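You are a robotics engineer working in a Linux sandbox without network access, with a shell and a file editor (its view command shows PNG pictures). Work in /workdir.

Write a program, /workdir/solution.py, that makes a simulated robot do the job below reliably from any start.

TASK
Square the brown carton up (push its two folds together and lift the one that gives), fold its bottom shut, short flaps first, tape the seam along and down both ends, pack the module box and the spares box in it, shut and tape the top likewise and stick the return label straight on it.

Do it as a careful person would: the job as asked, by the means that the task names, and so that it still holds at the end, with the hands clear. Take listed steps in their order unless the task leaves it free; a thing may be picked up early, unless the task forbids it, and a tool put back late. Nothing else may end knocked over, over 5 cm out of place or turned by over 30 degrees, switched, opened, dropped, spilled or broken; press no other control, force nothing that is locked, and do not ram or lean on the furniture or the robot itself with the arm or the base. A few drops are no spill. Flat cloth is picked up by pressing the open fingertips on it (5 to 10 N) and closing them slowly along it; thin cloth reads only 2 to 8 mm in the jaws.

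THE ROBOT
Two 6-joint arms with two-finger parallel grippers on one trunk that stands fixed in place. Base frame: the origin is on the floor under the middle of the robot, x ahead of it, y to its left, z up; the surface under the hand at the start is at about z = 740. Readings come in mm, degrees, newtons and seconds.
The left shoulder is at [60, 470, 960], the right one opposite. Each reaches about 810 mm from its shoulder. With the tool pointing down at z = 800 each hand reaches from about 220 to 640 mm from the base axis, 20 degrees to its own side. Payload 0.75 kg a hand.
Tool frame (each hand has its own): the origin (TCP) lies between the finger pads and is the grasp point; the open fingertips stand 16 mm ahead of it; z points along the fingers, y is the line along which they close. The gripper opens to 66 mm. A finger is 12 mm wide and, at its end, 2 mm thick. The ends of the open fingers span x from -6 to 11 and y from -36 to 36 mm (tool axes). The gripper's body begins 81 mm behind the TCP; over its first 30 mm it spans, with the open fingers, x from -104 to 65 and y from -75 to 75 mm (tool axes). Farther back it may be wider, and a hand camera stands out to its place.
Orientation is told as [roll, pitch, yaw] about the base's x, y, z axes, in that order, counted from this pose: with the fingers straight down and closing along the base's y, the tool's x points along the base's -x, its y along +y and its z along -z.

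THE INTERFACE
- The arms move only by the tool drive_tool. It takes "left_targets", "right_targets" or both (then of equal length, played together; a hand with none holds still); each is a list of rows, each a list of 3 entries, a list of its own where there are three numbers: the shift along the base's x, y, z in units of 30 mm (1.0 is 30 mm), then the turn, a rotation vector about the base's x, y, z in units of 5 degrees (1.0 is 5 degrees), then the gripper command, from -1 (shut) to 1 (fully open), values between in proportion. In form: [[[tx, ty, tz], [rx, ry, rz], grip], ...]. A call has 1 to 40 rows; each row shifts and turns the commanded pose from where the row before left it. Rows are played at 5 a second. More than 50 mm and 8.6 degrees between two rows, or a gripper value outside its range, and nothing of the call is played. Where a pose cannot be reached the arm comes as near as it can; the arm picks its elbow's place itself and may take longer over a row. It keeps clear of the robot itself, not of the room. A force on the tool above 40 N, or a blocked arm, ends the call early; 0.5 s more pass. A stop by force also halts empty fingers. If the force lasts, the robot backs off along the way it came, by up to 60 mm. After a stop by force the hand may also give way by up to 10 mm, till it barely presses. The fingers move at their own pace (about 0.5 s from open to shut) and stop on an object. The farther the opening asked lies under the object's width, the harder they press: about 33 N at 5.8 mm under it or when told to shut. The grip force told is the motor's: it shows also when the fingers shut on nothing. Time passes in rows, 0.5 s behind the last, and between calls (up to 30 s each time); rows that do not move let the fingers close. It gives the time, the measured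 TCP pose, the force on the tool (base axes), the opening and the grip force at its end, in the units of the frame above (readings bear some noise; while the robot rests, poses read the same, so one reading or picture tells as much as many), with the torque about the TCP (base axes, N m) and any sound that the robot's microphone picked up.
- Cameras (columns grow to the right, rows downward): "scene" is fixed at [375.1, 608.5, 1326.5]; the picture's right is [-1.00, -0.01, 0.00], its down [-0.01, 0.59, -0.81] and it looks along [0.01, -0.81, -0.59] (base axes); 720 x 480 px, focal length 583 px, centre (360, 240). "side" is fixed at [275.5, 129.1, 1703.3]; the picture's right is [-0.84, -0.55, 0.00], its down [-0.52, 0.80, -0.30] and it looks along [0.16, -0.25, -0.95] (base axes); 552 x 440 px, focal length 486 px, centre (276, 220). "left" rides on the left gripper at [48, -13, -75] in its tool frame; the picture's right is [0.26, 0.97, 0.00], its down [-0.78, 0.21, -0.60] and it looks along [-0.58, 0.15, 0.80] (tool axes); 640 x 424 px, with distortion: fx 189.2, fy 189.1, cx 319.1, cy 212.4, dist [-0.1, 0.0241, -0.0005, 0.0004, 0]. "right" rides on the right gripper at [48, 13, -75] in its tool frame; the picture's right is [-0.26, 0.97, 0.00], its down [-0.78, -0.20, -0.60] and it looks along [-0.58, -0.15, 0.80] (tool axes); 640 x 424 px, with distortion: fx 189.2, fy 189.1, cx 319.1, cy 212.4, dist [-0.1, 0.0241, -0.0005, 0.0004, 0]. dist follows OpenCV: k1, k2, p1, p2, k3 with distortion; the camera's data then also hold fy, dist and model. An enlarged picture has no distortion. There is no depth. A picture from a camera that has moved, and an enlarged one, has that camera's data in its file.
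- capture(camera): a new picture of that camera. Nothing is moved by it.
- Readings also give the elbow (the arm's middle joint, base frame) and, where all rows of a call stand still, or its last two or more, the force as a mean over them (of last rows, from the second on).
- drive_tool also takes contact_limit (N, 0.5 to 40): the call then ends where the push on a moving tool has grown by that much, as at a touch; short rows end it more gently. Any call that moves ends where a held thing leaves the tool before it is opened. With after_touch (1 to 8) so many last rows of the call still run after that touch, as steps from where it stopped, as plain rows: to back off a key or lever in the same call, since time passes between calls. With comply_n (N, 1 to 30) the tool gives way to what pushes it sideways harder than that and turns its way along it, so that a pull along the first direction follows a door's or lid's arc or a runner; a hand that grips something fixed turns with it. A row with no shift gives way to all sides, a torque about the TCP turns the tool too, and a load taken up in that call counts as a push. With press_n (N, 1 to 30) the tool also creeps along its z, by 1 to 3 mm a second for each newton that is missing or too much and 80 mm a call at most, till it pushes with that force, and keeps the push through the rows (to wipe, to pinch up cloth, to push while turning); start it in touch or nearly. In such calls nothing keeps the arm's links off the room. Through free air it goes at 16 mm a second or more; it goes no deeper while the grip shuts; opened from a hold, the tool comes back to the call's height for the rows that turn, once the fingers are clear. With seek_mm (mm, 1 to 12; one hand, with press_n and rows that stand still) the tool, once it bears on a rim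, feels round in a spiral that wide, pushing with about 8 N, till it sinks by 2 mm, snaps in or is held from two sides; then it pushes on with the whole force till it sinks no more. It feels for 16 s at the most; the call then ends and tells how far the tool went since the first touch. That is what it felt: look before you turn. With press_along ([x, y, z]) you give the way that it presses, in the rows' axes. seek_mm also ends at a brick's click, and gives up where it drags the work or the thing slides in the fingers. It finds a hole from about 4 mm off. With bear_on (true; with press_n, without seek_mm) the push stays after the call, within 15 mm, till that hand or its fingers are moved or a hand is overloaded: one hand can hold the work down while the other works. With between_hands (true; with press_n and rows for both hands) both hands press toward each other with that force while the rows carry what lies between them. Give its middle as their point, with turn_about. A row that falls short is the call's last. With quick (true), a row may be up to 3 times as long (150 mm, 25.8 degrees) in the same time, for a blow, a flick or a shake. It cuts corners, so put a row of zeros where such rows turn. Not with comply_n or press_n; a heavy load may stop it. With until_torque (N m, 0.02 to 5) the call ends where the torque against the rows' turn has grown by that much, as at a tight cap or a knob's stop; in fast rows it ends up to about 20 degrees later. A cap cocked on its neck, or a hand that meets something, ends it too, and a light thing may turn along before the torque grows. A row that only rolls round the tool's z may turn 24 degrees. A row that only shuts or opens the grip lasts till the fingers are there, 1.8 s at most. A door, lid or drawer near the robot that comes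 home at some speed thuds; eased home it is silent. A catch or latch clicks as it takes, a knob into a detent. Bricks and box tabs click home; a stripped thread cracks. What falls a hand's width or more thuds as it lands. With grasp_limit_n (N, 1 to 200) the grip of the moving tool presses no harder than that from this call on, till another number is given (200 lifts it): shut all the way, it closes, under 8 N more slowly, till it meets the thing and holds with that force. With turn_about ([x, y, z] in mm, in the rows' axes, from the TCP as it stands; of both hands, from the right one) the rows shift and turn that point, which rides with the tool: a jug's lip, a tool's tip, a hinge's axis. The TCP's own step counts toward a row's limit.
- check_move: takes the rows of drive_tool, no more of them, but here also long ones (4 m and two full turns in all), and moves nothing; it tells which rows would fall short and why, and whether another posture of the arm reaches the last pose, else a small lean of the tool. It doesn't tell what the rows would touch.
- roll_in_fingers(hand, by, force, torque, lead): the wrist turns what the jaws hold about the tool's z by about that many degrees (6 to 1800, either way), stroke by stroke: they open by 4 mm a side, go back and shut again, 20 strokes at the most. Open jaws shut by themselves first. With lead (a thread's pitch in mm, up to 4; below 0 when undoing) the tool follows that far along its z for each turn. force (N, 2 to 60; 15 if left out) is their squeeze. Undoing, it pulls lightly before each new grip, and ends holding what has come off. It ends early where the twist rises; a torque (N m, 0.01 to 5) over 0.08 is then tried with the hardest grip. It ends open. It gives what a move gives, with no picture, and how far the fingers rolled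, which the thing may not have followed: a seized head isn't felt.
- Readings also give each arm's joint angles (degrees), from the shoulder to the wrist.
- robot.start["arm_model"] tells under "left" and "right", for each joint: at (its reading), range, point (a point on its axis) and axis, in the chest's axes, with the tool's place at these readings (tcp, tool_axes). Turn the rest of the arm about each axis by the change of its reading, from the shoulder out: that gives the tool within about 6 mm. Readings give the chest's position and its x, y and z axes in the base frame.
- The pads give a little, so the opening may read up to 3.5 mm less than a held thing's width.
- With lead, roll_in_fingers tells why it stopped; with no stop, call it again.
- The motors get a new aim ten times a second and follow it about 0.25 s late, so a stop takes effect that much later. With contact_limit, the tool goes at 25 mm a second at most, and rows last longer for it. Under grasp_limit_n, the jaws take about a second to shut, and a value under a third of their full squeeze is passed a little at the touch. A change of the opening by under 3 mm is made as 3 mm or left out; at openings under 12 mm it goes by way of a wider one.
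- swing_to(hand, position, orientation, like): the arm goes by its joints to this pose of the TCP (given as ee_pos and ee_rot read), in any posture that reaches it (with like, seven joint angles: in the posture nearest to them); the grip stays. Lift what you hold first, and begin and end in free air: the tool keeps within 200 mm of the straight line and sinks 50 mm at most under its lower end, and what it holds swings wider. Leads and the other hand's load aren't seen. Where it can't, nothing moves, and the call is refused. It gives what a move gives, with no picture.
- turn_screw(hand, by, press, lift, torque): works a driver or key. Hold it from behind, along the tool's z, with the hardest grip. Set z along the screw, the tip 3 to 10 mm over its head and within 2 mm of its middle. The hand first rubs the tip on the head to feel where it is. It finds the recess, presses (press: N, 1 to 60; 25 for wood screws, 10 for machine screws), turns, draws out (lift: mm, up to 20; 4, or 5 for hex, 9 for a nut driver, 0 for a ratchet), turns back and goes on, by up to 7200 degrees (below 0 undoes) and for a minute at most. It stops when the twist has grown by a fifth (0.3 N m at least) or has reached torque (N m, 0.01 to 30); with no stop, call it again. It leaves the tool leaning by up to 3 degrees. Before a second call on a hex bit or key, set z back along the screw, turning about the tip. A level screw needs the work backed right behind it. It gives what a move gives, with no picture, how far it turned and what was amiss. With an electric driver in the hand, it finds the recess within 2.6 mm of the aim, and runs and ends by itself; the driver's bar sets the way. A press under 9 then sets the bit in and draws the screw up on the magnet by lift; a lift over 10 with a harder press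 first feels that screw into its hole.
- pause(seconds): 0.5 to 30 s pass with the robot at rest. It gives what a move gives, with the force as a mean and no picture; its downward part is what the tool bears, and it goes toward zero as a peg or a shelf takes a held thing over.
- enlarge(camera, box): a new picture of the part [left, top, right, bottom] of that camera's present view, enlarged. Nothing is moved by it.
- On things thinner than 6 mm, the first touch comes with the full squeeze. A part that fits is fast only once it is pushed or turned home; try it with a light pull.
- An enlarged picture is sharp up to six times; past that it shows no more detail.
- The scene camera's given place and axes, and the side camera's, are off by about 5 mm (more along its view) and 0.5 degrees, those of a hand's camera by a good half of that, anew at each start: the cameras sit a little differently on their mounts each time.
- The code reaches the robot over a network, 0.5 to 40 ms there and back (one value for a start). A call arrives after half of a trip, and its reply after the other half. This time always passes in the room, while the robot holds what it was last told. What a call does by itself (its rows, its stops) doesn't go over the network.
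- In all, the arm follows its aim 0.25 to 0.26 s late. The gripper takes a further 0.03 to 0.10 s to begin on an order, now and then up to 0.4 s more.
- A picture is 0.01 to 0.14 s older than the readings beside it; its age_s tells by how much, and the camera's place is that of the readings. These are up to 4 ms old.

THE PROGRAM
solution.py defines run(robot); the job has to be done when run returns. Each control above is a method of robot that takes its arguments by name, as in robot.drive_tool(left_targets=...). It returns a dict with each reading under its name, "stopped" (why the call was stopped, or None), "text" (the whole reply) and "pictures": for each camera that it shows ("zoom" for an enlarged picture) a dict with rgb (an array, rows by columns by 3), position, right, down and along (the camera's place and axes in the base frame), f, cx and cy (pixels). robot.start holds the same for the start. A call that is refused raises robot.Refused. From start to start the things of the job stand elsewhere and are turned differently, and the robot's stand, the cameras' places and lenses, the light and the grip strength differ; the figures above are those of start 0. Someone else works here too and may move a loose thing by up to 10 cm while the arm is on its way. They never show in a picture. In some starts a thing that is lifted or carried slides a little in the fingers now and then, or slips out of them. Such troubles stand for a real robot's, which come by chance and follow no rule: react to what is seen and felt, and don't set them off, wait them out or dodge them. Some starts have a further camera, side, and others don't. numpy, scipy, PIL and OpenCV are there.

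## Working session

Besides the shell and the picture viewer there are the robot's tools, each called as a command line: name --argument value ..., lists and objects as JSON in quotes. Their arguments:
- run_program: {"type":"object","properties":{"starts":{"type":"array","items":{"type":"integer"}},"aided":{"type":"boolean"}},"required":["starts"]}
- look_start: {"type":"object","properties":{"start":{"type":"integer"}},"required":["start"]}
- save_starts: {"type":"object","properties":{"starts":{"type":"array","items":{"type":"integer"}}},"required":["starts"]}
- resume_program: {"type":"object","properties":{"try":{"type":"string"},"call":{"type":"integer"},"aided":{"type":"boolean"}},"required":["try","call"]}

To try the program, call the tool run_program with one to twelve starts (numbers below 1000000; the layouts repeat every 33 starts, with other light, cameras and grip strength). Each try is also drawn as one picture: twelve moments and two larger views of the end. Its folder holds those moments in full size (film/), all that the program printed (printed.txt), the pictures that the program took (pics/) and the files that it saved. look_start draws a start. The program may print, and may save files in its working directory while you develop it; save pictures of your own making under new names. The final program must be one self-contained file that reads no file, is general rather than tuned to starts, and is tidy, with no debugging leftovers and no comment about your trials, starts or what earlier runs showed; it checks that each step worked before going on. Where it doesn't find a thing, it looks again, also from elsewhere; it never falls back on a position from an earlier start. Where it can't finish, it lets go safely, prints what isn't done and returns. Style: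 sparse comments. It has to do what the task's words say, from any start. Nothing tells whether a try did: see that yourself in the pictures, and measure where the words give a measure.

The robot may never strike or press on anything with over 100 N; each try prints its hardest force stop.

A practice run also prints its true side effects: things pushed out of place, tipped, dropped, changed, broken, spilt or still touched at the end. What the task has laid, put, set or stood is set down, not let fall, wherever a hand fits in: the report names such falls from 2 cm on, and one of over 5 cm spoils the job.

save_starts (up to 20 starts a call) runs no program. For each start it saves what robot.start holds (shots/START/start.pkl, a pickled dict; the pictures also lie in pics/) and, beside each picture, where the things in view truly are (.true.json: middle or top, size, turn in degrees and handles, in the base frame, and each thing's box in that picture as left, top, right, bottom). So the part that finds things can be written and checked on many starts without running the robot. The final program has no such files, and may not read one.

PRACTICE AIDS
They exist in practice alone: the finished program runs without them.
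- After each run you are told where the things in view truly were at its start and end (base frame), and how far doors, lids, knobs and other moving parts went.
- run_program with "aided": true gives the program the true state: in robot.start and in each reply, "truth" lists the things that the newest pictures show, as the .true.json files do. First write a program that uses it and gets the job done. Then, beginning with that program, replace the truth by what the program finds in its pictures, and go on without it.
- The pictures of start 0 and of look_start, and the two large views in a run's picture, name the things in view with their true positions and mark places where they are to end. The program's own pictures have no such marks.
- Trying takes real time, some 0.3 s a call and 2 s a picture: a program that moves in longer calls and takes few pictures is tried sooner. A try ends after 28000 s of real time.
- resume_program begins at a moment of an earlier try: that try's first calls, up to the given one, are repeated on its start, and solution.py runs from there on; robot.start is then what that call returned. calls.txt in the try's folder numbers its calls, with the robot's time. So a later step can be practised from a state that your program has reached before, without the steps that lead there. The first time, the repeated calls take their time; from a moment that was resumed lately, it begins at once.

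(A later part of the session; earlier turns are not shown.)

```bash
cd /workdir; ls; wc -l src/*.py; cat b.sh; cat src/job.py
```

```text
L
__pycache__
b.sh
dev
mont.py
pics
runs
shots
solution.py
src
start0
  231 src/arm.py
  192 src/base.py
  141 src/hook.py
  477 src/job.py
  126 src/know.py
  122 src/plan.py
  209 src/see.py
  182 src/shape.py
   24 src/t_sv.py
   90 src/view.py
  194 src/ways.py
 1988 total
#!/bin/bash
# b.sh "python settings" [run call]  -> solution.py with hooks; with run+call embeds the state for resume
cd /workdir/src; cat base.py view.py shape.py see.py arm.py ways.py plan.py know.py job.py hook.py > ../solution.py; echo "$1" >> ../solution.py
if [ -n "$2" ]; then python3 - "$2" "$3" <<'P'
import sys, pickle, zlib, base64, glob
S = pickle.load(open(glob.glob(f'/workdir/runs/{sys.argv[1]}*/log.pkl')[0], 'rb'))[1]
s = [s for s in S.values() if pickle.loads(s)[0] == int(sys.argv[2])][0]
open('/workdir/solution.py', 'a').write(f'Dev.STATE = {base64.b64encode(zlib.compress(s))!r}\n'); print('resume at call', pickle.loads(s)[0])
P
fi
python3 -m py_compile ../solution.py; python3 -m pyflakes ../solution.py 2>/dev/null | grep -v "imported but\|redefinition"

# ---------------------------------------------------------------- the job

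SLACK = np.zeros(3)


def part(ways, i, j=None): return {h: way[i:j] for h, way in ways.items()}


class Job(Watcher):
    def __init__(self, robot):
        super().__init__(robot)
        self.label, self.held, self.hold, self.attempt = return_label(), None, None, 0

    def grasp(self, h, thing, plan, width, weight, idle=None, **limit):
        """Take a thing; the way that plan() gives comes down to the grasp in its third pose."""
        arm, way = self.arm[h], self.approach(thing, lambda: {h: plan()}, idle)[h]
        self.move(h, way[1], hold=1)
        self.settle(h, within=2)
        self.confirm(thing)
        self.move(h, way[2], step=8, hold=1)
        if norm(arm.miss()) > 7:
            raise Trouble(f'the fingers do not get down round the {thing.name}')
        self.move(h, grip=-1, rows=6, **limit)
        if abs(arm.width() - width) > 4:
            raise Trouble(f'the {thing.name} is not between the fingers')
        self.held = h, thing, way[:3]
        self.away.append(thing)
        arm.bear(weight, at(inv(way[2]) @ thing.pose(), cloud(thing.local, 40)))
        self.move(h, way[1::-1], step=12, hold=1)
        return way

    def set_down(self, T):
        h, thing, _ = self.held
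        arm = self.arm[h]
        self.move(h, up(T, 18), step=15)
        arm.bear()
        self.move(h, T, step=5, hold=1)
        if not arm.gripping() or arm.miss()[2] > 12:
            raise Trouble(f'the {thing.name} does not come down in its place')
        self.move(h, grip=min(1, arm.width() / 33 - 0.15), rows=4, grasp_limit_n=200)
        self.held = None
        self.away.remove(thing)
        self.move(h, up(T, 60), step=15)

    def put_back(self):
        h, _, way = self.held
        self.enter(**{h: way})
        self.set_down(way[2])

    def carry(self, h, thing, Q, target=None):
        """Bring a box to the pose Q, which rides with the thing `target` if there is one."""
        def plan():
            found = plan_carry(h, thing, Q, self.room(thing))
            if not found:
                raise Trouble(f'the {thing.name} is out of reach')
            return found

        self.move(h, grip=1)
        way = self.grasp(h, thing, plan, thing.size[1] - 1, 1.5, other(h), grasp_limit_n=18)
        grip = inv(way[2]) @ thing.pose()
        Q = way[5] @ grip
        self.move(h, way[3:5], step=20, hold=1)
        if target:
            Q = inv(target.pose()) @ Q
            self.locate(target, self.looks())
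            Q = target.pose() @ Q
        T = Q @ inv(self.in_hand(h, thing, grip, other(h)))
        self.move(h, up(T, max(way[4][2, 3] - T[2, 3], 30)))
        self.settle(h, within=2)
        self.set_down(T)
        thing.x = A([*Q[:2, 3], yaw_of(Q)])
        self.move(h, up(T, max(way[4][2, 3] - T[2, 3], 60)))

    def park(self, thing, keep_out, wanted=None):
        h, Q = plan_parking(thing, self.room(thing), keep_out, self.front, wanted)
        self.carry(h, thing, Q)
        self.find(thing)

    def clear_away(self, clouds, later=()):
        """Set the boxes aside that lie in the way of these clouds of points."""
        zone = Room(footprint(*clouds), [])
        for thing in self.boxes:
            if thing not in self.away and zone(at(thing.pose(), cloud(thing.local, 10))).min() < 12:
                self.park(thing, footprint(*clouds, *later))

    def drag(self, x):
        self.go(gl=-1, gr=-1)
        ways = self.approach(self.carton, lambda: dragging(self.carton.pose(), place(x), self.room(self.carton)))
        self.go(**{h: up(way[1], 14) for h, way in ways.items()})
        self.go(**part(ways, 1, 2), step=6)
        self.go(fl=-5 * EZ, fr=-5 * EZ, rows=2, hold=1)
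        ways = {h: [up(T, self.arm[h].miss()[2]) for T in way[1:-1]] for h, way in ways.items()}
        self.go(**part(ways, 0, 1), **{'f' + h[0]: 2.5 * unit(tip(way[-1]) - tip(way[-2])) - 5 * EZ for h, way in ways.items()}, rows=2)
        self.go(**part(ways, 1), step=12, hold=1)
        self.go(**{h: up(arm.pose(), 60) for h, arm in self.arm.items()}, fl=SLACK, fr=SLACK)
        self.carton.x = x
        self.find(self.carton)

    def make_room(self):
        for slack in (0, 2, 4, 6, 8):
            room = self.room(self.carton, *self.boxes)
            plan = plan_squaring(self.carton, self.boxes, room, self.front, self.station, slack)
            if plan:
                x, clouds = plan
                there, tube = (x == self.carton.x).all(), Tube('inverted', self.station, 90, [90] * 4)
                self.clear_away(clouds, flip_clouds(tube, *plan_flip(tube, room, self.front)))
                if there:
                    return
                self.drag(x)
        raise Trouble('there is no room to square the carton up')

    def square_up(self):
        if self.carton.state == 'flat':
            self.make_room()
        carton, planned = self.carton, self.carton.x
        a = 0 if carton.state == 'flat' else carton.x[3]
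        self.go(gl=-1, gr=-1)
        self.approach(carton, lambda: squaring(carton.pose(), a))
        if norm(carton.x[:3] - planned[:3]) > 25:
            raise Trouble('the carton has moved')
        self.lift_fold(*self.push_folds(a), max(a, 20))
        self.carton = Tube('lying', carton.x, 85)
        self.review()
        if self.carton.state == 'flat' or self.carton.x[3] < 82 - 2 * self.attempt:
            raise Trouble('the walls do not stand square')

    def push_folds(self, a):
        """Push the folds together till the right one gives; returns the carton's pose as each hand feels it."""
        C, force = self.carton.pose(), 13 + 3 * self.attempt
        ex = C[:3, 0]
        self.go(left=at_left_fold(C, -110, 28), right=tf(14 * ex + 14 * EZ) @ lifting(C, a))
        self.settle(*HANDS)
        self.confirm(self.carton)
        self.go(left=at_left_fold(C, -109, 5), right=None if a else at_right_fold(C, 254, 5), step=4, hold=1)
        L = up(C, self.feel('left') - BENCH - 1.5)
        self.go(left=at_left_fold(L, -109, 1), fl=-8 * EZ)
        if a:
            self.go(right=lifting(C, a), fr=3 * closing(C, a), step=4, hold=1)
            return L, C
        R = up(C, self.feel('right') - BENCH - 1.5)
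        self.go(right=[at_right_fold(R, 249, 8), at_right_fold(R, 244, 7)], step=4, hold=1)
        self.settle('right', within=0.8)
        self.go(right=at_right_fold(R, 235, 7), step=4, hold=1)
        self.go(fl=4 * ex - 8 * EZ, fr=-6 * ex, rows=5, hold=1)
        self.go(right=at_right_fold(R, 232, 25), step=4, hold=1)
        self.go(fl=0.6 * force * ex - 8 * EZ, fr=-force * ex, rows=force // 3, hold=2)
        self.go(right=[lifting(R, b, 4) for b in (15, 20)], fr=8 * closing(R, 20), fl=5 * ex - 8 * EZ, step=8)
        return L, R

    def lift_fold(self, L, R, a):
        def arc(a0, a1, above=0): return [lifting(R, b, above) for b in np.linspace(a0, a1, int(abs(a1 - a0) / 5) + 2)[1:]]

        if a < 60:
            self.go(right=arc(a, 60, 2), fr=3 * closing(R, 60), fl=2 * L[:3, 0] - 6 * EZ, step=10)
        self.go(right=arc(max(a, 60), 90), fr=3 * closing(R, 90), step=10, hold=1)
        self.go(fr=-10 * EZ, rows=3, hold=1)
        self.go(left=squaring(L)['left'][3:], fl=SLACK)
        self.go(right=arc(90, 115), fr=-5 * EZ, step=10)
        self.go(right=arc(115, OVERBEND), fr=-3 * EZ, step=8, hold=1)
        self.go(right=arc(OVERBEND, 60, 2), fr=SLACK, step=12)
        self.go(right=[tf(30 * R[:3, 0] + z * EZ) @ self.right.goal for z in (30, 90)])

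    def stand(self):
        tube, arm = self.carton, self.right
        if tube.state == 'lying':
            self.clear_away([tube_cloud(tube, standing(tube, self.station)[1])])
            self.go(gr=1)
            way = self.approach(tube, lambda: {'right': standing(tube, self.station)[0]}, 'left')['right']
            self.go(right=way[1], step=15)
            self.settle('right')
            self.confirm(tube)
            self.go(right=way[2:4], step=12, hold=1)
            self.pinch('right')
            arm.bear(1.1, at(inv(way[3]), [tube.middle()[:3, 3]]))
            self.go(right=way[4:-2], step=15, hold=1)
            arm.bear()
            self.go(right=way[-2], step=5, hold=1)
            self.go(gr=-0.3, rows=4)
            self.go(right=way[-1], step=15)
            self.carton = Tube('inverted', self.station, tube.x[3])
            self.find(self.carton)
        self.slide()

    def measure(self):
        self.locate(self.carton, self.looks())
        return self.carton.rim()

    def fold_short_flaps(self):
        """The right hand stays on both short flaps till the left one has drawn a long flap over them."""
        tube = self.carton

        def ways():
            U = tube.rim()
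            return {'left': [up(short_left(U, -15), 70), short_left(U, -15), short_left(U, 105)],
                    'right': [up(short_right(U, -12), 50), short_right(U, -12), on_both_short(U)]}

        self.go(gl=-1, gr=1)
        self.go(**part(self.approach(tube, ways), 1, 2))
        U = tube.rim()
        ex = U[:3, 0]
        self.go(left=short_left(U, 0), right=short_right(U, 0), step=8)
        self.go(left=short_left(U, 15), right=short_right(U, 15), fl=4 * ex, fr=-4 * ex, step=5)
        self.go(left=[short_left(U, a) for a in range(30, 106, 15)], right=[short_right(U, a) for a in range(30, 106, 15)],
                fl=-5 * EZ, fr=-4 * EZ, step=10)
        self.go(right=on_both_short(U), step=6, hold=1)
        self.go(left=[short_left(U, 60), up(short_left(U, 0), 45)], fl=SLACK, fr=-7 * EZ, hold=1)
        tube.x[[3, 5, 7]] = 89, 100, 100
        if not self.locate(tube, self.looks()):
            raise Trouble('the short flaps have not gone in')
        U, a = tube.rim(), tube.x[6]
        self.enter(U[2, 3] + 20, left=[up(back(on_left_flap(U, a), 60), 10), *(on_left_flap(U, b) for b in (a, 25, 50))])
        self.go(gl=0.1, rows=2)
        self.go(left=on_left_flap(U, a), step=15, hold=1)
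        self.pinch('left')
        self.go(left=[on_left_flap(U, b) for b in np.linspace(a, 50, 12)], fl=-7 * EZ, hold=1)
        self.go(right=up(self.right.goal, 110), fr=SLACK, step=15)
        tube.x[5:] = 80, 50, 80

    def fold_long_flaps(self):
        """The left hand stays on them."""
        tube, pinching = self.carton, self.left.gripping()
        U, a = tube.rim(), min(tube.x[4], 65)
        self.go(gr=-1)
        self.enter(U[2, 3] + 82, right=[up(long_right(U, a - 15), 50), long_right(U, a - 15), long_right(U, 90)])
        U = self.measure()
        a, ey = min(tube.x[4], 65), U[:3, 1]
        self.go(right=long_right(U, a - 15))
        self.go(right=long_right(U, a), step=8)
        if a < 15:
            self.go(right=[long_right(U, b) for b in np.linspace(min(a, 0) + 15, 15, 3)], fr=5 * ey, step=6,
                    fl=-4 * ey - 7 * EZ if pinching else None)
        self.go(right=[long_right(U, b) for b in np.linspace(max(a, 30), 90, 7)], fl=SLACK, fr=-10 * EZ, step=8, hold=1,
                left=[on_left_flap(U, b) for b in (50, 48, 42, 36, 30, 25, 25)] if pinching else None)
        self.go(gl=1, rows=3)
        if not pinching:
            self.enter(U[2, 3] + 82, left=[up(long_left(U, 20), 50), long_left(U, 20), long_left(U, 90)])
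        self.go(left=long_left(U, 20))
        self.go(left=[long_left(U, b) for b in range(30, 91, 10)], fl=-14 * EZ, step=8, hold=1)
        self.go(right=up(self.right.goal, 100), fr=SLACK)
        tube.x[3:] = 90
        self.stand_by('right', tube)
        self.measure()
        if min(tube.x[[4, 6]]) < 75 or self.left.miss()[2] > 10:
            raise Trouble('a long flap stands open')

    def tape(self):
        """Roll the tape up one end, along the seam and down the other end; tells whether it was heard to run so."""
        U = self.carton.rim()
        grip = self.in_hand('right', self.gun, inv(GUN_GRIP))

        def T(*p): return rolling(U, *p) @ inv(grip)
        def aside(z): return U @ tool([-70, 55, z], -50, 45)

        self.enter(right=[T(*p) for p in TAPE_PASS])
        grip = self.in_hand('right', self.gun, grip, 'left', 'scene')
        ex, self.right.point = U[:3, 0], at(grip, ROLLER + [0, 0, 29])
        self.go(right=T(132, -37, 35))
        self.settle('right')
        self.go(right=T(115, -37, 35), step=5)
        self.listen()
        self.go(fr=-6 * ex, fl=4 * ex - 14 * EZ, rows=4, hold=1)
        self.go(right=T(115, -4, 35), step=6)
        self.go(right=T(114, 22, 30), fr=SLACK, fl=-14 * EZ, step=4)
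        near = self.listen()
        self.go(right=[T(92, 22, 22), T(90, 12, 20)], step=6)
        self.go(fr=-7 * EZ, rows=3, hold=1)
        self.go(right=T(25, 12, 10), fr=-2 * ex - 7 * EZ, step=8, hold=1)
        self.go(left=up(self.left.goal, 30), fl=SLACK, step=10)
        self.go(left=aside(35), gl=0)
        self.go(left=aside(3.5), step=8)
        self.go(fl=-16 * EZ, rows=3, hold=1)
        self.go(right=[T(-50, 12, -20), T(-90, 12, -44)], step=8, hold=1)
        self.go(right=[T(-112, 15, -50), T(-124, 3, -55), T(-124, -14, -58)], fr=SLACK, fl=-3 * ex - 16 * EZ, step=5, hold=1)
        along = self.listen()
        self.go(right=T(-115, -14, -58), fr=6 * ex, rows=4, hold=1)
        self.go(right=T(-115, -45, -58), step=5, hold=1)
        self.go(right=T(-140, -45, -58), fr=SLACK, step=8)
        far = self.listen()
        self.right.point = TIP
        self.go(right=[T(-140, 50, -25), T(0, 70, 0)])
        return all('rip' in sound for sound in (near, along, far)) and ('snap' not in along or self.carton.taped)

    def seal(self):
        if min(self.carton.x[[4, 6]]) < 35:
            self.slide()
            self.fold_short_flaps()
        self.fold_long_flaps()
        self.go(gr=0.5)
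        self.grasp('right', self.gun, lambda: reaching_gun(self.gun.pose()), 21, 4.5)
        whole = self.tape()
        self.put_back()
        self.go(left=up(self.left.goal, 15), fl=SLACK, step=5)
        self.go(left=up(self.left.goal, 45), gl=1)
        self.review()
        if min(self.carton.x[[4, 6]]) < 78:
            raise Trouble('the tape does not hold the flaps')
        self.carton = Tube(self.carton.state, self.carton.x, 90, [90] * 4, taped=True)
        if not whole:
            raise Trouble('the tape has not run from end to end')

    def turn_over(self):
        tube = self.carton
        if tube.state == 'upright':
            return
        x, sense = plan_flip(tube, self.room(tube, *self.boxes), self.front)
        self.clear_away(flip_clouds(tube, x, sense))
        self.go(gl=1, gr=1)
        ways = self.approach(tube, lambda: flipping(tube.x, x, sense)[0])
        path = flipping(tube.x, x, sense)[1]

        def squeeze(i, force=7): return {'f' + h[0]: -SIGN[h] * force * path[i][:3, :3] @ DIAGONAL for h in HANDS}

        self.go(**part(ways, 1, 2))
        self.settle(*HANDS)
        self.confirm(tube)
        self.go(**part(ways, 2, 3), step=6)
        self.go(**squeeze(0), rows=4, hold=1)
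        self.go(**part(ways, 3, 5), step=15)
        self.go(**part(ways, 5, 14), **squeeze(11))
        self.go(**part(ways, 14, -3), **squeeze(-1), hold=1)
        self.go(**part(ways, -3, -2), step=6, hold=1)
        self.carton = Tube('upright', x)
        self.go(**squeeze(0, 0), rows=3)
        self.go(**part(ways, -2, -1), step=10)
        self.go(**part(ways, -1))
        self.find(self.carton)

    def pinch(self, *hands):
        self.go(**{'g' + h[0]: -1 for h in hands}, rows=4)
        if not all(1 < self.arm[h].width() < 6 for h in hands):
            raise Trouble('the card is not between the fingers')

    def unpinch(self, *hands):
        self.go(**{'g' + h[0]: 0.1 for h in hands}, rows=3)
        self.go(**{h: back(self.arm[h].goal, 60) for h in hands})

    def slide(self):
        """Draw the open carton to the station, if it is not there."""
        tube = self.carton
        for _ in range(3):
            tube.face(self.station[2])
            if norm(tube.x[:2] - self.station[:2]) < 22 and abs(tube.x[2] - self.station[2]) < 9:
                return
            self.clear_away([tube_cloud(tube, [tube.middle(), tube.middle([*self.station, 90])])])
            self.go(gr=0.2)
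            way = self.approach(tube, lambda: {'right': sliding(tube, self.station)}, 'left')['right']
            self.go(right=way[1], step=15, hold=1)
            self.pinch('right')
            self.go(right=way[2:], step=20, hold=1)
            tube.x[:3] = self.station
            self.unpinch('right')
            self.find(tube)
        raise Trouble('the carton does not come along')

    def spread(self):
        """Bend both long flaps outward."""
        tube = self.carton
        self.go(gl=0.2, gr=0.2)
        ways = self.approach(tube, lambda: spreading(tube))
        self.go(**part(ways, 1, 2), step=15, hold=1)
        self.pinch(*HANDS)
        self.go(**part(ways, 2), hold=1)
        self.go(**{h: way[-2:-5:-1] for h, way in ways.items()})
        tube.x[[4, 6]] = -27
        self.unpinch(*HANDS)
        self.find(tube)

    def open_up(self):
        self.slide()
        self.spread()
        self.slide()

    def pack(self, thing):
        tube = self.carton
        Q = up(tube.pose(), 7 + sum(t.size[2] for t in self.boxes if t in self.away))

        def plan(P=None): return plan_carry('right', thing, Q, self.room(thing), P)

        self.find(thing)
        if (np.abs(at(inv(Q), thing.pose()[:3, 3]))[:2] > [100, 70]).any():
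            if not plan():
                self.park(thing, 0 * self.unknown, plan)
            self.carry('right', thing, Q, tube)
        self.away.append(thing)

    def peel(self):
        feeder = self.feeder
        self.find(feeder)
        hold = label_hold(up(feeder.pose(), 75), label_place(self.carton.rim()))
        self.go(gl=-0.2)
        way = self.approach(feeder, lambda: {'left': peeling(up(feeder.pose(), 75), hold)}, 'right')['left']
        self.go(left=way[1])
        self.settle('left')
        self.confirm(feeder)
        self.go(left=way[2], step=8, hold=1)
        self.go(gl=-1, rows=4)
        self.go(left=way[3], step=4, hold=1)
        self.go(left=way[4], step=6, hold=1)
        self.go(left=way[5], step=15, hold=1)
        self.in_hand('left', self.label, label_grip(hold), 'right', 'scene')
        self.hold = hold

    def stick(self):
        tube, hold = self.carton, self.hold
        self.left.bear(0, at(label_grip(hold), self.label.local[0]))
        way = self.approach(tube, lambda: {'left': laying(label_place(tube.rim()), hold)}, 'right')['left']
        self.left.bear()
        Q = label_place(tube.rim())

        def over(y, z): return Q @ tool([0, y, z], -90, 25)

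        def pat(*places):
            for y in places:
                self.go(right=over(y, 15), step=15)
                self.go(right=over(y, 3), step=6)
                self.go(fr=-6 * EZ, rows=2, hold=1)
                self.go(right=up(self.right.goal, 12), fr=SLACK)

        self.go(left=up(way[1], 14))
        self.settle('left')
        self.in_hand('left', self.label, label_grip(hold), 'right', 'scene')
        self.go(left=way[1:], step=4, hold=1)
        self.go(gr=0.1)
        self.enter(right=[over(40, 60), over(-40, 0)])
        pat(40, 15)
        self.go(left=on_label(Q, -35, 14, hold, 62), gl=-0.6, rows=4)
        self.go(left=on_label(Q, -70, 14, hold, 62), step=5, hold=1)
        self.go(left=on_label(Q, -120, 80, hold, 62))
        pat(-10, -30, -44)
        self.go(right=over(-44, 90))
        self.find(tube)

    def let_go(self):
        """Release what is pinched, draw the hands back, and put back what has been taken up."""
        keep = self.held[0] if self.held else 'left' if self.hold else None
        for h, arm in self.arm.items():
            arm.relax()
            arm.point = TIP
            if h != keep or self.held and not arm.gripping():
                arm.bear()
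            if h != keep and arm.gripping():
                self.move(h, grip=min(1, arm.width() / 33 - 0.3), rows=3, grasp_limit_n=200)
        for h, arm in self.arm.items():
            with suppress(Trouble):
                self.move(h, tf(50 * np.maximum(-arm.goal[:3, 2], [-1, -1, 0.5])) @ arm.goal, step=12, hold=1)
        if self.held and self.arm[keep].gripping():
            self.put_back()
        elif self.held:
            self.move(keep, grip=1, grasp_limit_n=200)
            self.away.remove(self.held[1])
            self.held = None

    def steps(self):
        return [('finding the things', self.survey), ('squaring the carton up', self.square_up), ('standing it on end', self.stand),
                ('shutting and taping its bottom', self.seal), ('turning it over', self.turn_over), ('spreading its flaps', self.open_up),
                *((f'packing the {thing.name}', lambda thing=thing: self.pack(thing)) for thing in self.boxes),
                ('shutting and taping its top', self.seal), ('peeling the label off', self.peel), ('sticking it on', self.stick)]


def run(robot):
    job = Job(robot)
    steps = job.steps()
    for i, (what, step) in enumerate(steps):
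        for job.attempt in range(5):
            try:
                if job.attempt and i:
                    job.review()
                step()
                break
            except Trouble as why:
                print(f'Trouble with {what}: {why}')
                with suppress(Trouble):
                    job.let_go()
        else:
            print('Not done:', ', '.join(what for what, _ in steps[i:]))
            return
```

```bash
cd /workdir; cat src/know.py src/hook.py
```

```text
# ---------------------------------------------------------------- keeping track of things

SURVEY = [(((400, 220), 400, -10, 10, 0), ((380, -200), 400, 20, 10, 0)),
          (((400, 120), 400, -40, 25, 80), ((400, -170), 400, 80, 30, 50)),
          (((420, 100), 400, -10, 30, -70), ((400, -170), 380, 100, 35, -70)),
          (((400, -80), 400, -90, 30, -90), ((460, -480), 360, 0, 8, 0)),
          (((400, -120), 400, -80, 35, 0), ((450, -450), 380, -10, 25, 90)),
          (((400, -80), 380, -100, 40, 110), ((400, -300), 400, 100, 30, 150)),
          (((350, 20), 330, -50, 5, 90), ((400, -350), 380, 60, 35, 0))]


class Watcher(Arms):
    def __init__(self, robot):
        super().__init__(robot)
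        self.carton, self.gun, self.feeder = flat_carton(), tape_gun(), label_feeder()
        self.boxes = [box('module box', 'pink', (160, 52, 30)), box('spares box', 'green', (95, 50, 32))]
        self.away = []

    def things(self, *without):
        gone = [t.name for t in (*without, *self.away)]
        return [t for t in (self.carton, *self.boxes, self.gun, self.feeder) if t.name not in gone]

    def room(self, *without): return Room(self.unknown, self.things(*without))
    def looks(self): return [self.look(camera) for camera in (*HANDS, 'scene')]

    def tour(self, floor=None, higher=0):
        views = []
        for i, pair in enumerate(SURVEY):
            self.enter(floor, **{h: [eye([*p, BENCH + higher], *r)] for h, (p, *r) in zip(HANDS, pair)})
            views += self.looks() if i in (1, 3) else [self.look(h) for h in HANDS]
        return views

    def survey(self):
        """Find all things, and from them what is amiss in the arms and cameras."""
        cameras, things = [self.left.camera, self.right.camera, self.scene], self.things()
        for higher in (0, 50):
            views = self.tour(920, higher)
            for camera in cameras:
                camera.balance([v.rgb for v in views if v.camera is camera])
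            align(views, things[:4])
            for thing in things:
                thing.x, thing.match = spot(views, thing)
            if min(t.match for t in things) > 0.35:
                fit(views, things, cameras)
                if min(t.match for t in things) > 0.5:
                    break
        else:
            raise Trouble(f'the {min(things, key=lambda t: t.match).name} is not to be seen')
        for arm in self.arm.values():
            arm.calibrate()
        self.front, self.unknown = heights(views, things)
        self.station = A([np.clip(self.front + 170, 380, 430), -178, -46])

    def locate(self, thing, views, within=130):
        """Fit the thing to these views, from its last place and else from where it is spotted; tells if it was seen."""
        old, results = thing.x, []
        for afresh in (False, True):
            if afresh:
                x, share = spot(views, thing, old, within)
                if share < 0.35:
                    break
                thing.x = np.r_[x[:2], old[2] + wrap(x[2] - old[2], thing.period), old[3:]]
            fit(views, [thing], others=self.things(thing))
            results.append((thing.support * thing.match, thing.match, thing.x))
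            if thing.match > 0.8:
                break
        thing.score, thing.match, x = max(results, key=lambda r: r[0])
        thing.x = x if thing.match > 0.5 else old
        return thing.match > 0.5

    def lookout(self, h, thing, avoid=None):
        return easiest(h, lookouts(h, thing.faces(thing.x).mean((0, 1))), 12, self.room(), avoid)

    def stand_by(self, h, thing, way=()):
        """Bring that hand where it sees the thing and leaves the other one free to go its way."""
        busy = self.arm[other(h)]
        self.enter(**{h: self.lookout(h, thing, swept(busy.side, way or [busy.goal], busy.outline))})

    def find(self, thing, *variants):
        """Look for a thing from both sides, and else everywhere; returns the variant of it that fits best."""
        h = HANDS[int(thing.x[1] > 0)]
        first = self.lookout(h, thing)
        self.enter(**{h: first, other(h): self.lookout(other(h), thing, swept(h, first))})
        for within in (250, 999):
            views = self.looks() if within < 999 else self.tour(higher=70)
            found = [t for t in (thing, *variants) if self.locate(t, views, within)]
            if found:
                return max(found, key=lambda t: t.score)
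        raise Trouble(f'the {thing.name} is not to be seen')

    def review(self):
        """See which state the carton is in."""
        seen = self.find(self.carton, *variants(self.carton))
        self.carton = flat_carton(seen.x[:3]) if seen.state == 'lying' and seen.x[3] < 7 else seen

    def confirm(self, thing):
        """A last look before the hand touches the thing."""
        old = thing.x
        if self.locate(thing, self.looks()) and norm(thing.x[:3] - old[:3]) > 10:
            raise Trouble(f'the {thing.name} has moved')
        thing.x = old

    def approach(self, thing, plan, idle=None):
        """Go to the start of the ways that plan() gives, and from there plan again with a new look at the thing."""
        ways = plan()
        for _ in range(4):
            if idle:
                busy = self.arm[other(idle)]
                ways[idle] = self.lookout(idle, thing, swept(busy.side, ways[busy.side], busy.outline))
            self.enter(**ways)
            if not self.locate(thing, self.looks()):
                self.find(thing)
            ways = plan()
            if all(norm(way[0][:3, 3] - self.arm[h].goal[:3, 3]) < 25 and norm(turn_between(way[0], self.arm[h].goal)) < 14
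                   for h, way in ways.items()):
                self.enter(0, **ways)
                return ways
        raise Trouble(f'the {thing.name} does not stay in one place')

    def in_hand(self, h, thing, grip, *cameras):
        """The thing's pose in the tool's frame, from the expected one."""
        views = [self.look(camera) for camera in (h, *cameras)]
        held = Held(thing, views[0].hand(), grip)
        fit(views, [held], others=self.things())
        return inv(held.hand) @ held.pose() if held.match > 0.5 else grip


# ======== development hooks
import pickle, time, traceback, base64, zlib, copy, io
np.set_printoptions(suppress=True, linewidth=200)
class Dev:
    n = 0; log = []; now = {}; out = None; states = {}; STATE = None; override = (); last = 99; pics = 0; tries = 3; first = 0; instead = None; watch = (); shots = []
def say(*a):
    if Dev.out is None: Dev.out = open('log.txt', 'w')
    t = ' '.join(map(str, a)).replace('. ', ' ').replace('.]', ']').replace('[ ', '[')
    while '  ' in t: t = t.replace('  ', ' ')
    print(f'[{Dev.n}]', t.replace('[ ', '['), file=Dev.out, flush=True)
_call = Arms.call
def call(self, name, **k):
    Dev.n += 1
    r = _call(self, name, **k)
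    Dev.reply = r
    if name == 'capture': Dev.shots.append((Dev.n, k['camera']))
    if name == 'capture': Dev.now.update({t['name']: t for t in r.get('truth', [])})
    if name in ('drive_tool', 'swing_to'):
        Dev.now = {}
        hs = [h for h in HANDS if h + '_targets' in k or k.get('hand') == h]
        extra = [f'{a}: {b}'[:150] for a, b in r.items() if not any(w in a for w in ('_ee_', 'contact_force', 'moment', 'gripper_width', 'grip_force', 'joint', 'elbow', 'chest', 'text', 'clock', 'truth', 'pictures', 'mean force', 'so far', 'stopped in')) and b is not None]
        if 'out of reach' in r['text']: extra.append(r['text'][r['text'].index('out of reach'):][:160].replace('\n', ' '))
        fr = [f for f in traceback.extract_stack() if f.name not in ('call', 'go', 'move', 'enter', 'hop', 'settle', 'approach', 'stand_by', 'find', 'feel')][-1]
        say(f'{fr.name[:6]}:{fr.lineno}', 'hop' if name == 'swing_to' else '', ' | '.join(f"{h[0]} {tip(self.arm[h].pose()).round()} e{self.arm[h].miss().round()} {norm(turn_between(self.arm[h].goal, self.arm[h].pose())):.0f}d F{A(r[h + '_contact_force']).round()} w{r[h + '_gripper_width']}" for h in hs), *extra)
        if fr.name in Dev.watch and not Dev.now:
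            Dev.n += 1; Dev.shots.append((Dev.n, 'scene')); t = true_carton({t['name']: t for t in _call(self, 'capture', camera='scene')['truth']})
            if t: say('   true', t[0][:3, 3].round(), f'yaw{yaw_of(t[0]):.0f} rise{np.degrees(np.arcsin(t[0][2, 0])):.0f} a{t[1]:.0f}', *(f'{k}{v[1]:.0f}' for k, v in t[2].items() if abs(v[1]) > 3))
    return r
Arms.call = call
_look = Arms.look
def look(self, h):
    v = _look(self, h); v.n = Dev.n; return v
Arms.look = look
NAMES = {'brown carton': 'fw', **{f'brown carton {n} wall': n[0] + 'w' for n in ('left', 'right', 'back')},
         **{f'brown carton {n} {e} flap': n[0] + e[0] for n in ('left', 'right', 'back', 'front') for e in ('top', 'bottom')}}
def true_carton(now):
    t = {NAMES[n]: v for n, v in now.items() if n in NAMES}
    if len(t) < 3: return None
    a = ([t[n]['now'] for n in ('lw', 'rw') if n in t] + [180 - t[n]['now'] for n in ('bw',) if n in t] + [90])[0]
    c = [A([-100, 0, 3.5]), A([100, 0, 3.5])]; c += [c[1] + 140 * A([cd(a), 0, sd(a)]), c[0] + 140 * A([cd(a), 0, sd(a)])]
    M, hinge = {}, {}
    for i, n in enumerate('frbl'):
        p, q = c[i], c[(i + 1) % 4]; u = unit(q - p); m = np.cross(u, EY); H = 44 if i % 2 else 48
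        W = tf((p + q) / 2 - 1.75 * m - (c[0] + c[2]) / 2, np.column_stack([u, EY, m])); M[n + 'w'] = W[:3, 3]
        for e, s in (('b', -1), ('t', 1)):
            hinge[n + e] = at(W, [0, s * H, 0])
            if n + e in t: M[n + e] = at(W @ tf([0, s * H, 0], rx(s * t[n + e]['now'])), [0, s * 36, 0])
    P, Q = A([M[n] for n in t]), A([t[n]['centre'] for n in t], float)
    R = Rotation.align_vectors(Q - Q.mean(0), P - P.mean(0))[0].as_matrix(); B = tf(Q.mean(0) - R @ P.mean(0), R)
    return B, a, {n: (at(B, p), t[n]['now'] if n in t else np.nan) for n, p in hinge.items()}
def true_x(thing, now):
    if thing.name == 'carton':
        r = true_carton(now)
        if r is None: return None, ''
        B, a, flaps = r; state = getattr(thing, 'state', 'flat')
        if state in ('flat', 'lying'):
            C = B @ tf([-70 * cd(a), 0, -3.5 - 70 * sd(a)]); x = A([*C[:2, 3], yaw_of(C), a, 0, 0, 0, 0])
            return x[:len(thing.x)], f'z{C[2, 3]:.0f} a{a:.0f} up{B[2, 2]:.2f}'
        x = A([*B[:2, 3], thing.x[2] + wrap(yaw_of(B) - thing.x[2], 180), a if B[2, 1] < 0 else 180 - a, 0, 0, 0, 0]); U = place(x, B[2, 3] + 46)
        for i, p in enumerate(([0, -72, 0], [102, 0, 0], [0, 72, 0], [-102, 0, 0])): x[4 + i] = min(flaps.values(), key=lambda f: norm(f[0] - at(U, p)))[1]
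        return x, f'z{B[2, 3]:.0f} up{B[2, 1]:.3f}'
    g = now.get({'tape gun': 'blue tape gun', 'label feeder': 'return label'}.get(thing.name, thing.name))
    if g is None: return None, ''
    return A([*g['centre'][:2], thing.x[2] + wrap(g['yaw'] - thing.x[2], thing.period)]), f"z{g['centre'][2]:.0f} t{g['tilt']}"
def light(views):
    out = []
    for v in views:
        w = copy.copy(v); w.rgb = w.sorted = None; w.camera = copy.deepcopy(v.camera); out.append(w)
    return out
_locate = Watcher.locate
def locate(self, thing, views, within=130):
    e = dict(n=Dev.n, thing=copy.deepcopy(thing), others=copy.deepcopy(self.things(thing)), views=light(views), now=dict(Dev.now))
    ok = _locate(self, thing, views, within); x, note = true_x(thing, Dev.now); e.update(true=x, got=thing.x.copy()); Dev.log.append(e)
    say('SEE', thing.name, getattr(thing, 'state', ''), thing.x.round(), f'm{thing.match:.2f} s{thing.score:.0f}', '' if ok else 'LOST', *(('err', (thing.x - x).round(), note) if x is not None else ()))
    if x is not None and (getattr(thing, 'state', thing.name) in Dev.override): thing.x = np.where(np.isnan(x), thing.x, x); return True
    return ok
Watcher.locate = locate
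_in_hand = Watcher.in_hand
def in_hand(self, h, thing, grip, *cameras):
    G = _in_hand(self, h, thing, grip, *cameras); D = G @ inv(grip); g = Dev.now.get({'tape gun': 'blue tape gun'}.get(thing.name, thing.name)); T = self.arm[h].pose() @ G
    note = ''
    if g and 'gun' in thing.name: note = f"err centre {((at(T, [0, 0, 29]) - g['centre']) @ T[:3, :3]).round()} handle {((at(T, [-93, -16, 29]) - g['handles'][0]) @ T[:3, :3]).round()}"
    elif thing.name == 'label':
        g = Dev.now.get('return label'); note = g and f"err {(T[:3, 3] - g['centre']).round()} yaw {wrap(yaw_of(T) - g['yaw'], 180):.0f} tilt {np.degrees(np.arccos(T[2, 2])):.0f} vs {g['tilt']}"
    elif g: note = f"err {(at(T, [0, 0, thing.size[2] / 2]) - g['centre']).round()} yaw {wrap(yaw_of(T) - g['yaw'], 180):.0f} tilt {g['tilt']}"
    say('HELD', thing.name, D[:3, 3].round(1), vr(D[:3, :3]).round(1), note); return G
Watcher.in_hand = in_hand
class Loader(pickle.Unpickler):
    def find_class(self, module, name): return globals()[name] if name in ('Arm', 'Camera', 'Thing', 'Tube', 'View', 'Held') else super().find_class(module, name)
class Saver(pickle.Pickler):
    def reducer_override(self, o):
        if type(o).__name__ in ('Arm', 'Camera', 'Thing', 'Tube', 'View', 'Held'):
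            import types
            return types.SimpleNamespace, (), {**{k: v for k, v in o.__dict__.items() if k != 'reply'}, 'cls': type(o).__name__}
        return NotImplemented
def freeze(o):
    f = io.BytesIO(); Saver(f).dump(o); return f.getvalue()
def thaw(data):
    import types
    memo = {}
    def fix(o):
        if isinstance(o, types.SimpleNamespace):
            if id(o) not in memo:
                n = memo[id(o)] = object.__new__(globals()[o.cls]); n.__dict__.update({k: fix(v) for k, v in o.__dict__.items() if k != 'cls'})
            return memo[id(o)]
        if isinstance(o, dict): return {k: fix(v) for k, v in o.items()}
        return type(o)(map(fix, o)) if isinstance(o, (list, tuple)) else o
    keep = pickle.loads(data); return fix(keep)
def keep(job): Dev.states[Dev.n] = freeze((Dev.n, Dev.i, {k: v for k, v in job.__dict__.items() if k not in ('robot', 'reply')}))
def marked(name):
    f = getattr(Job, name)
    def g(self, *a, **k):
        if Dev.n not in Dev.states: keep(self)
        say('MARK', name); return f(self, *a, **k)
    setattr(Job, name, g)
for _name in ('push_folds', 'fold_short_flaps', 'tape', 'let_go'): marked(_name)
def run(robot):
    job = Job(robot)
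    if Dev.STATE:
        Dev.n, Dev.first, d = thaw(zlib.decompress(base64.b64decode(Dev.STATE))); job.__dict__.update(d)
        for arm in job.arm.values(): arm.reply = robot.start
    try:
        for i, (what, step) in list(enumerate(job.steps()))[Dev.first:Dev.last + 1]:
            Dev.i = i; keep(job); say('STEP', i, what)
            if i == Dev.first and Dev.instead: step = lambda: Dev.instead(job)
            for job.attempt in range(Dev.tries):
                try:
                    if job.attempt and i: job.review()
                    step(); break
                except Trouble as why:
                    where = ' '.join(f'{f.name}:{f.lineno}' for f in traceback.extract_tb(why.__traceback__)[1:])
                    print(f'[{Dev.n}] {i} {str(why)[:110]}'); say('TROUBLE', str(why)[:100], where); job.looks()
                    try: job.let_go()
                    except Trouble as why: say('TROUBLE in let_go', why)
            else: print('Not done', i); return
    except Exception: say('CRASH', traceback.format_exc()); raise
    finally: open('log.pkl', 'wb').write(freeze((Dev.log, Dev.states, Dev.shots)))
def only_tape(job):
    job.tape(); job.carton = Tube(job.carton.state, job.carton.x, 90, [90] * 4, taped=True); job.find(job.carton)
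```

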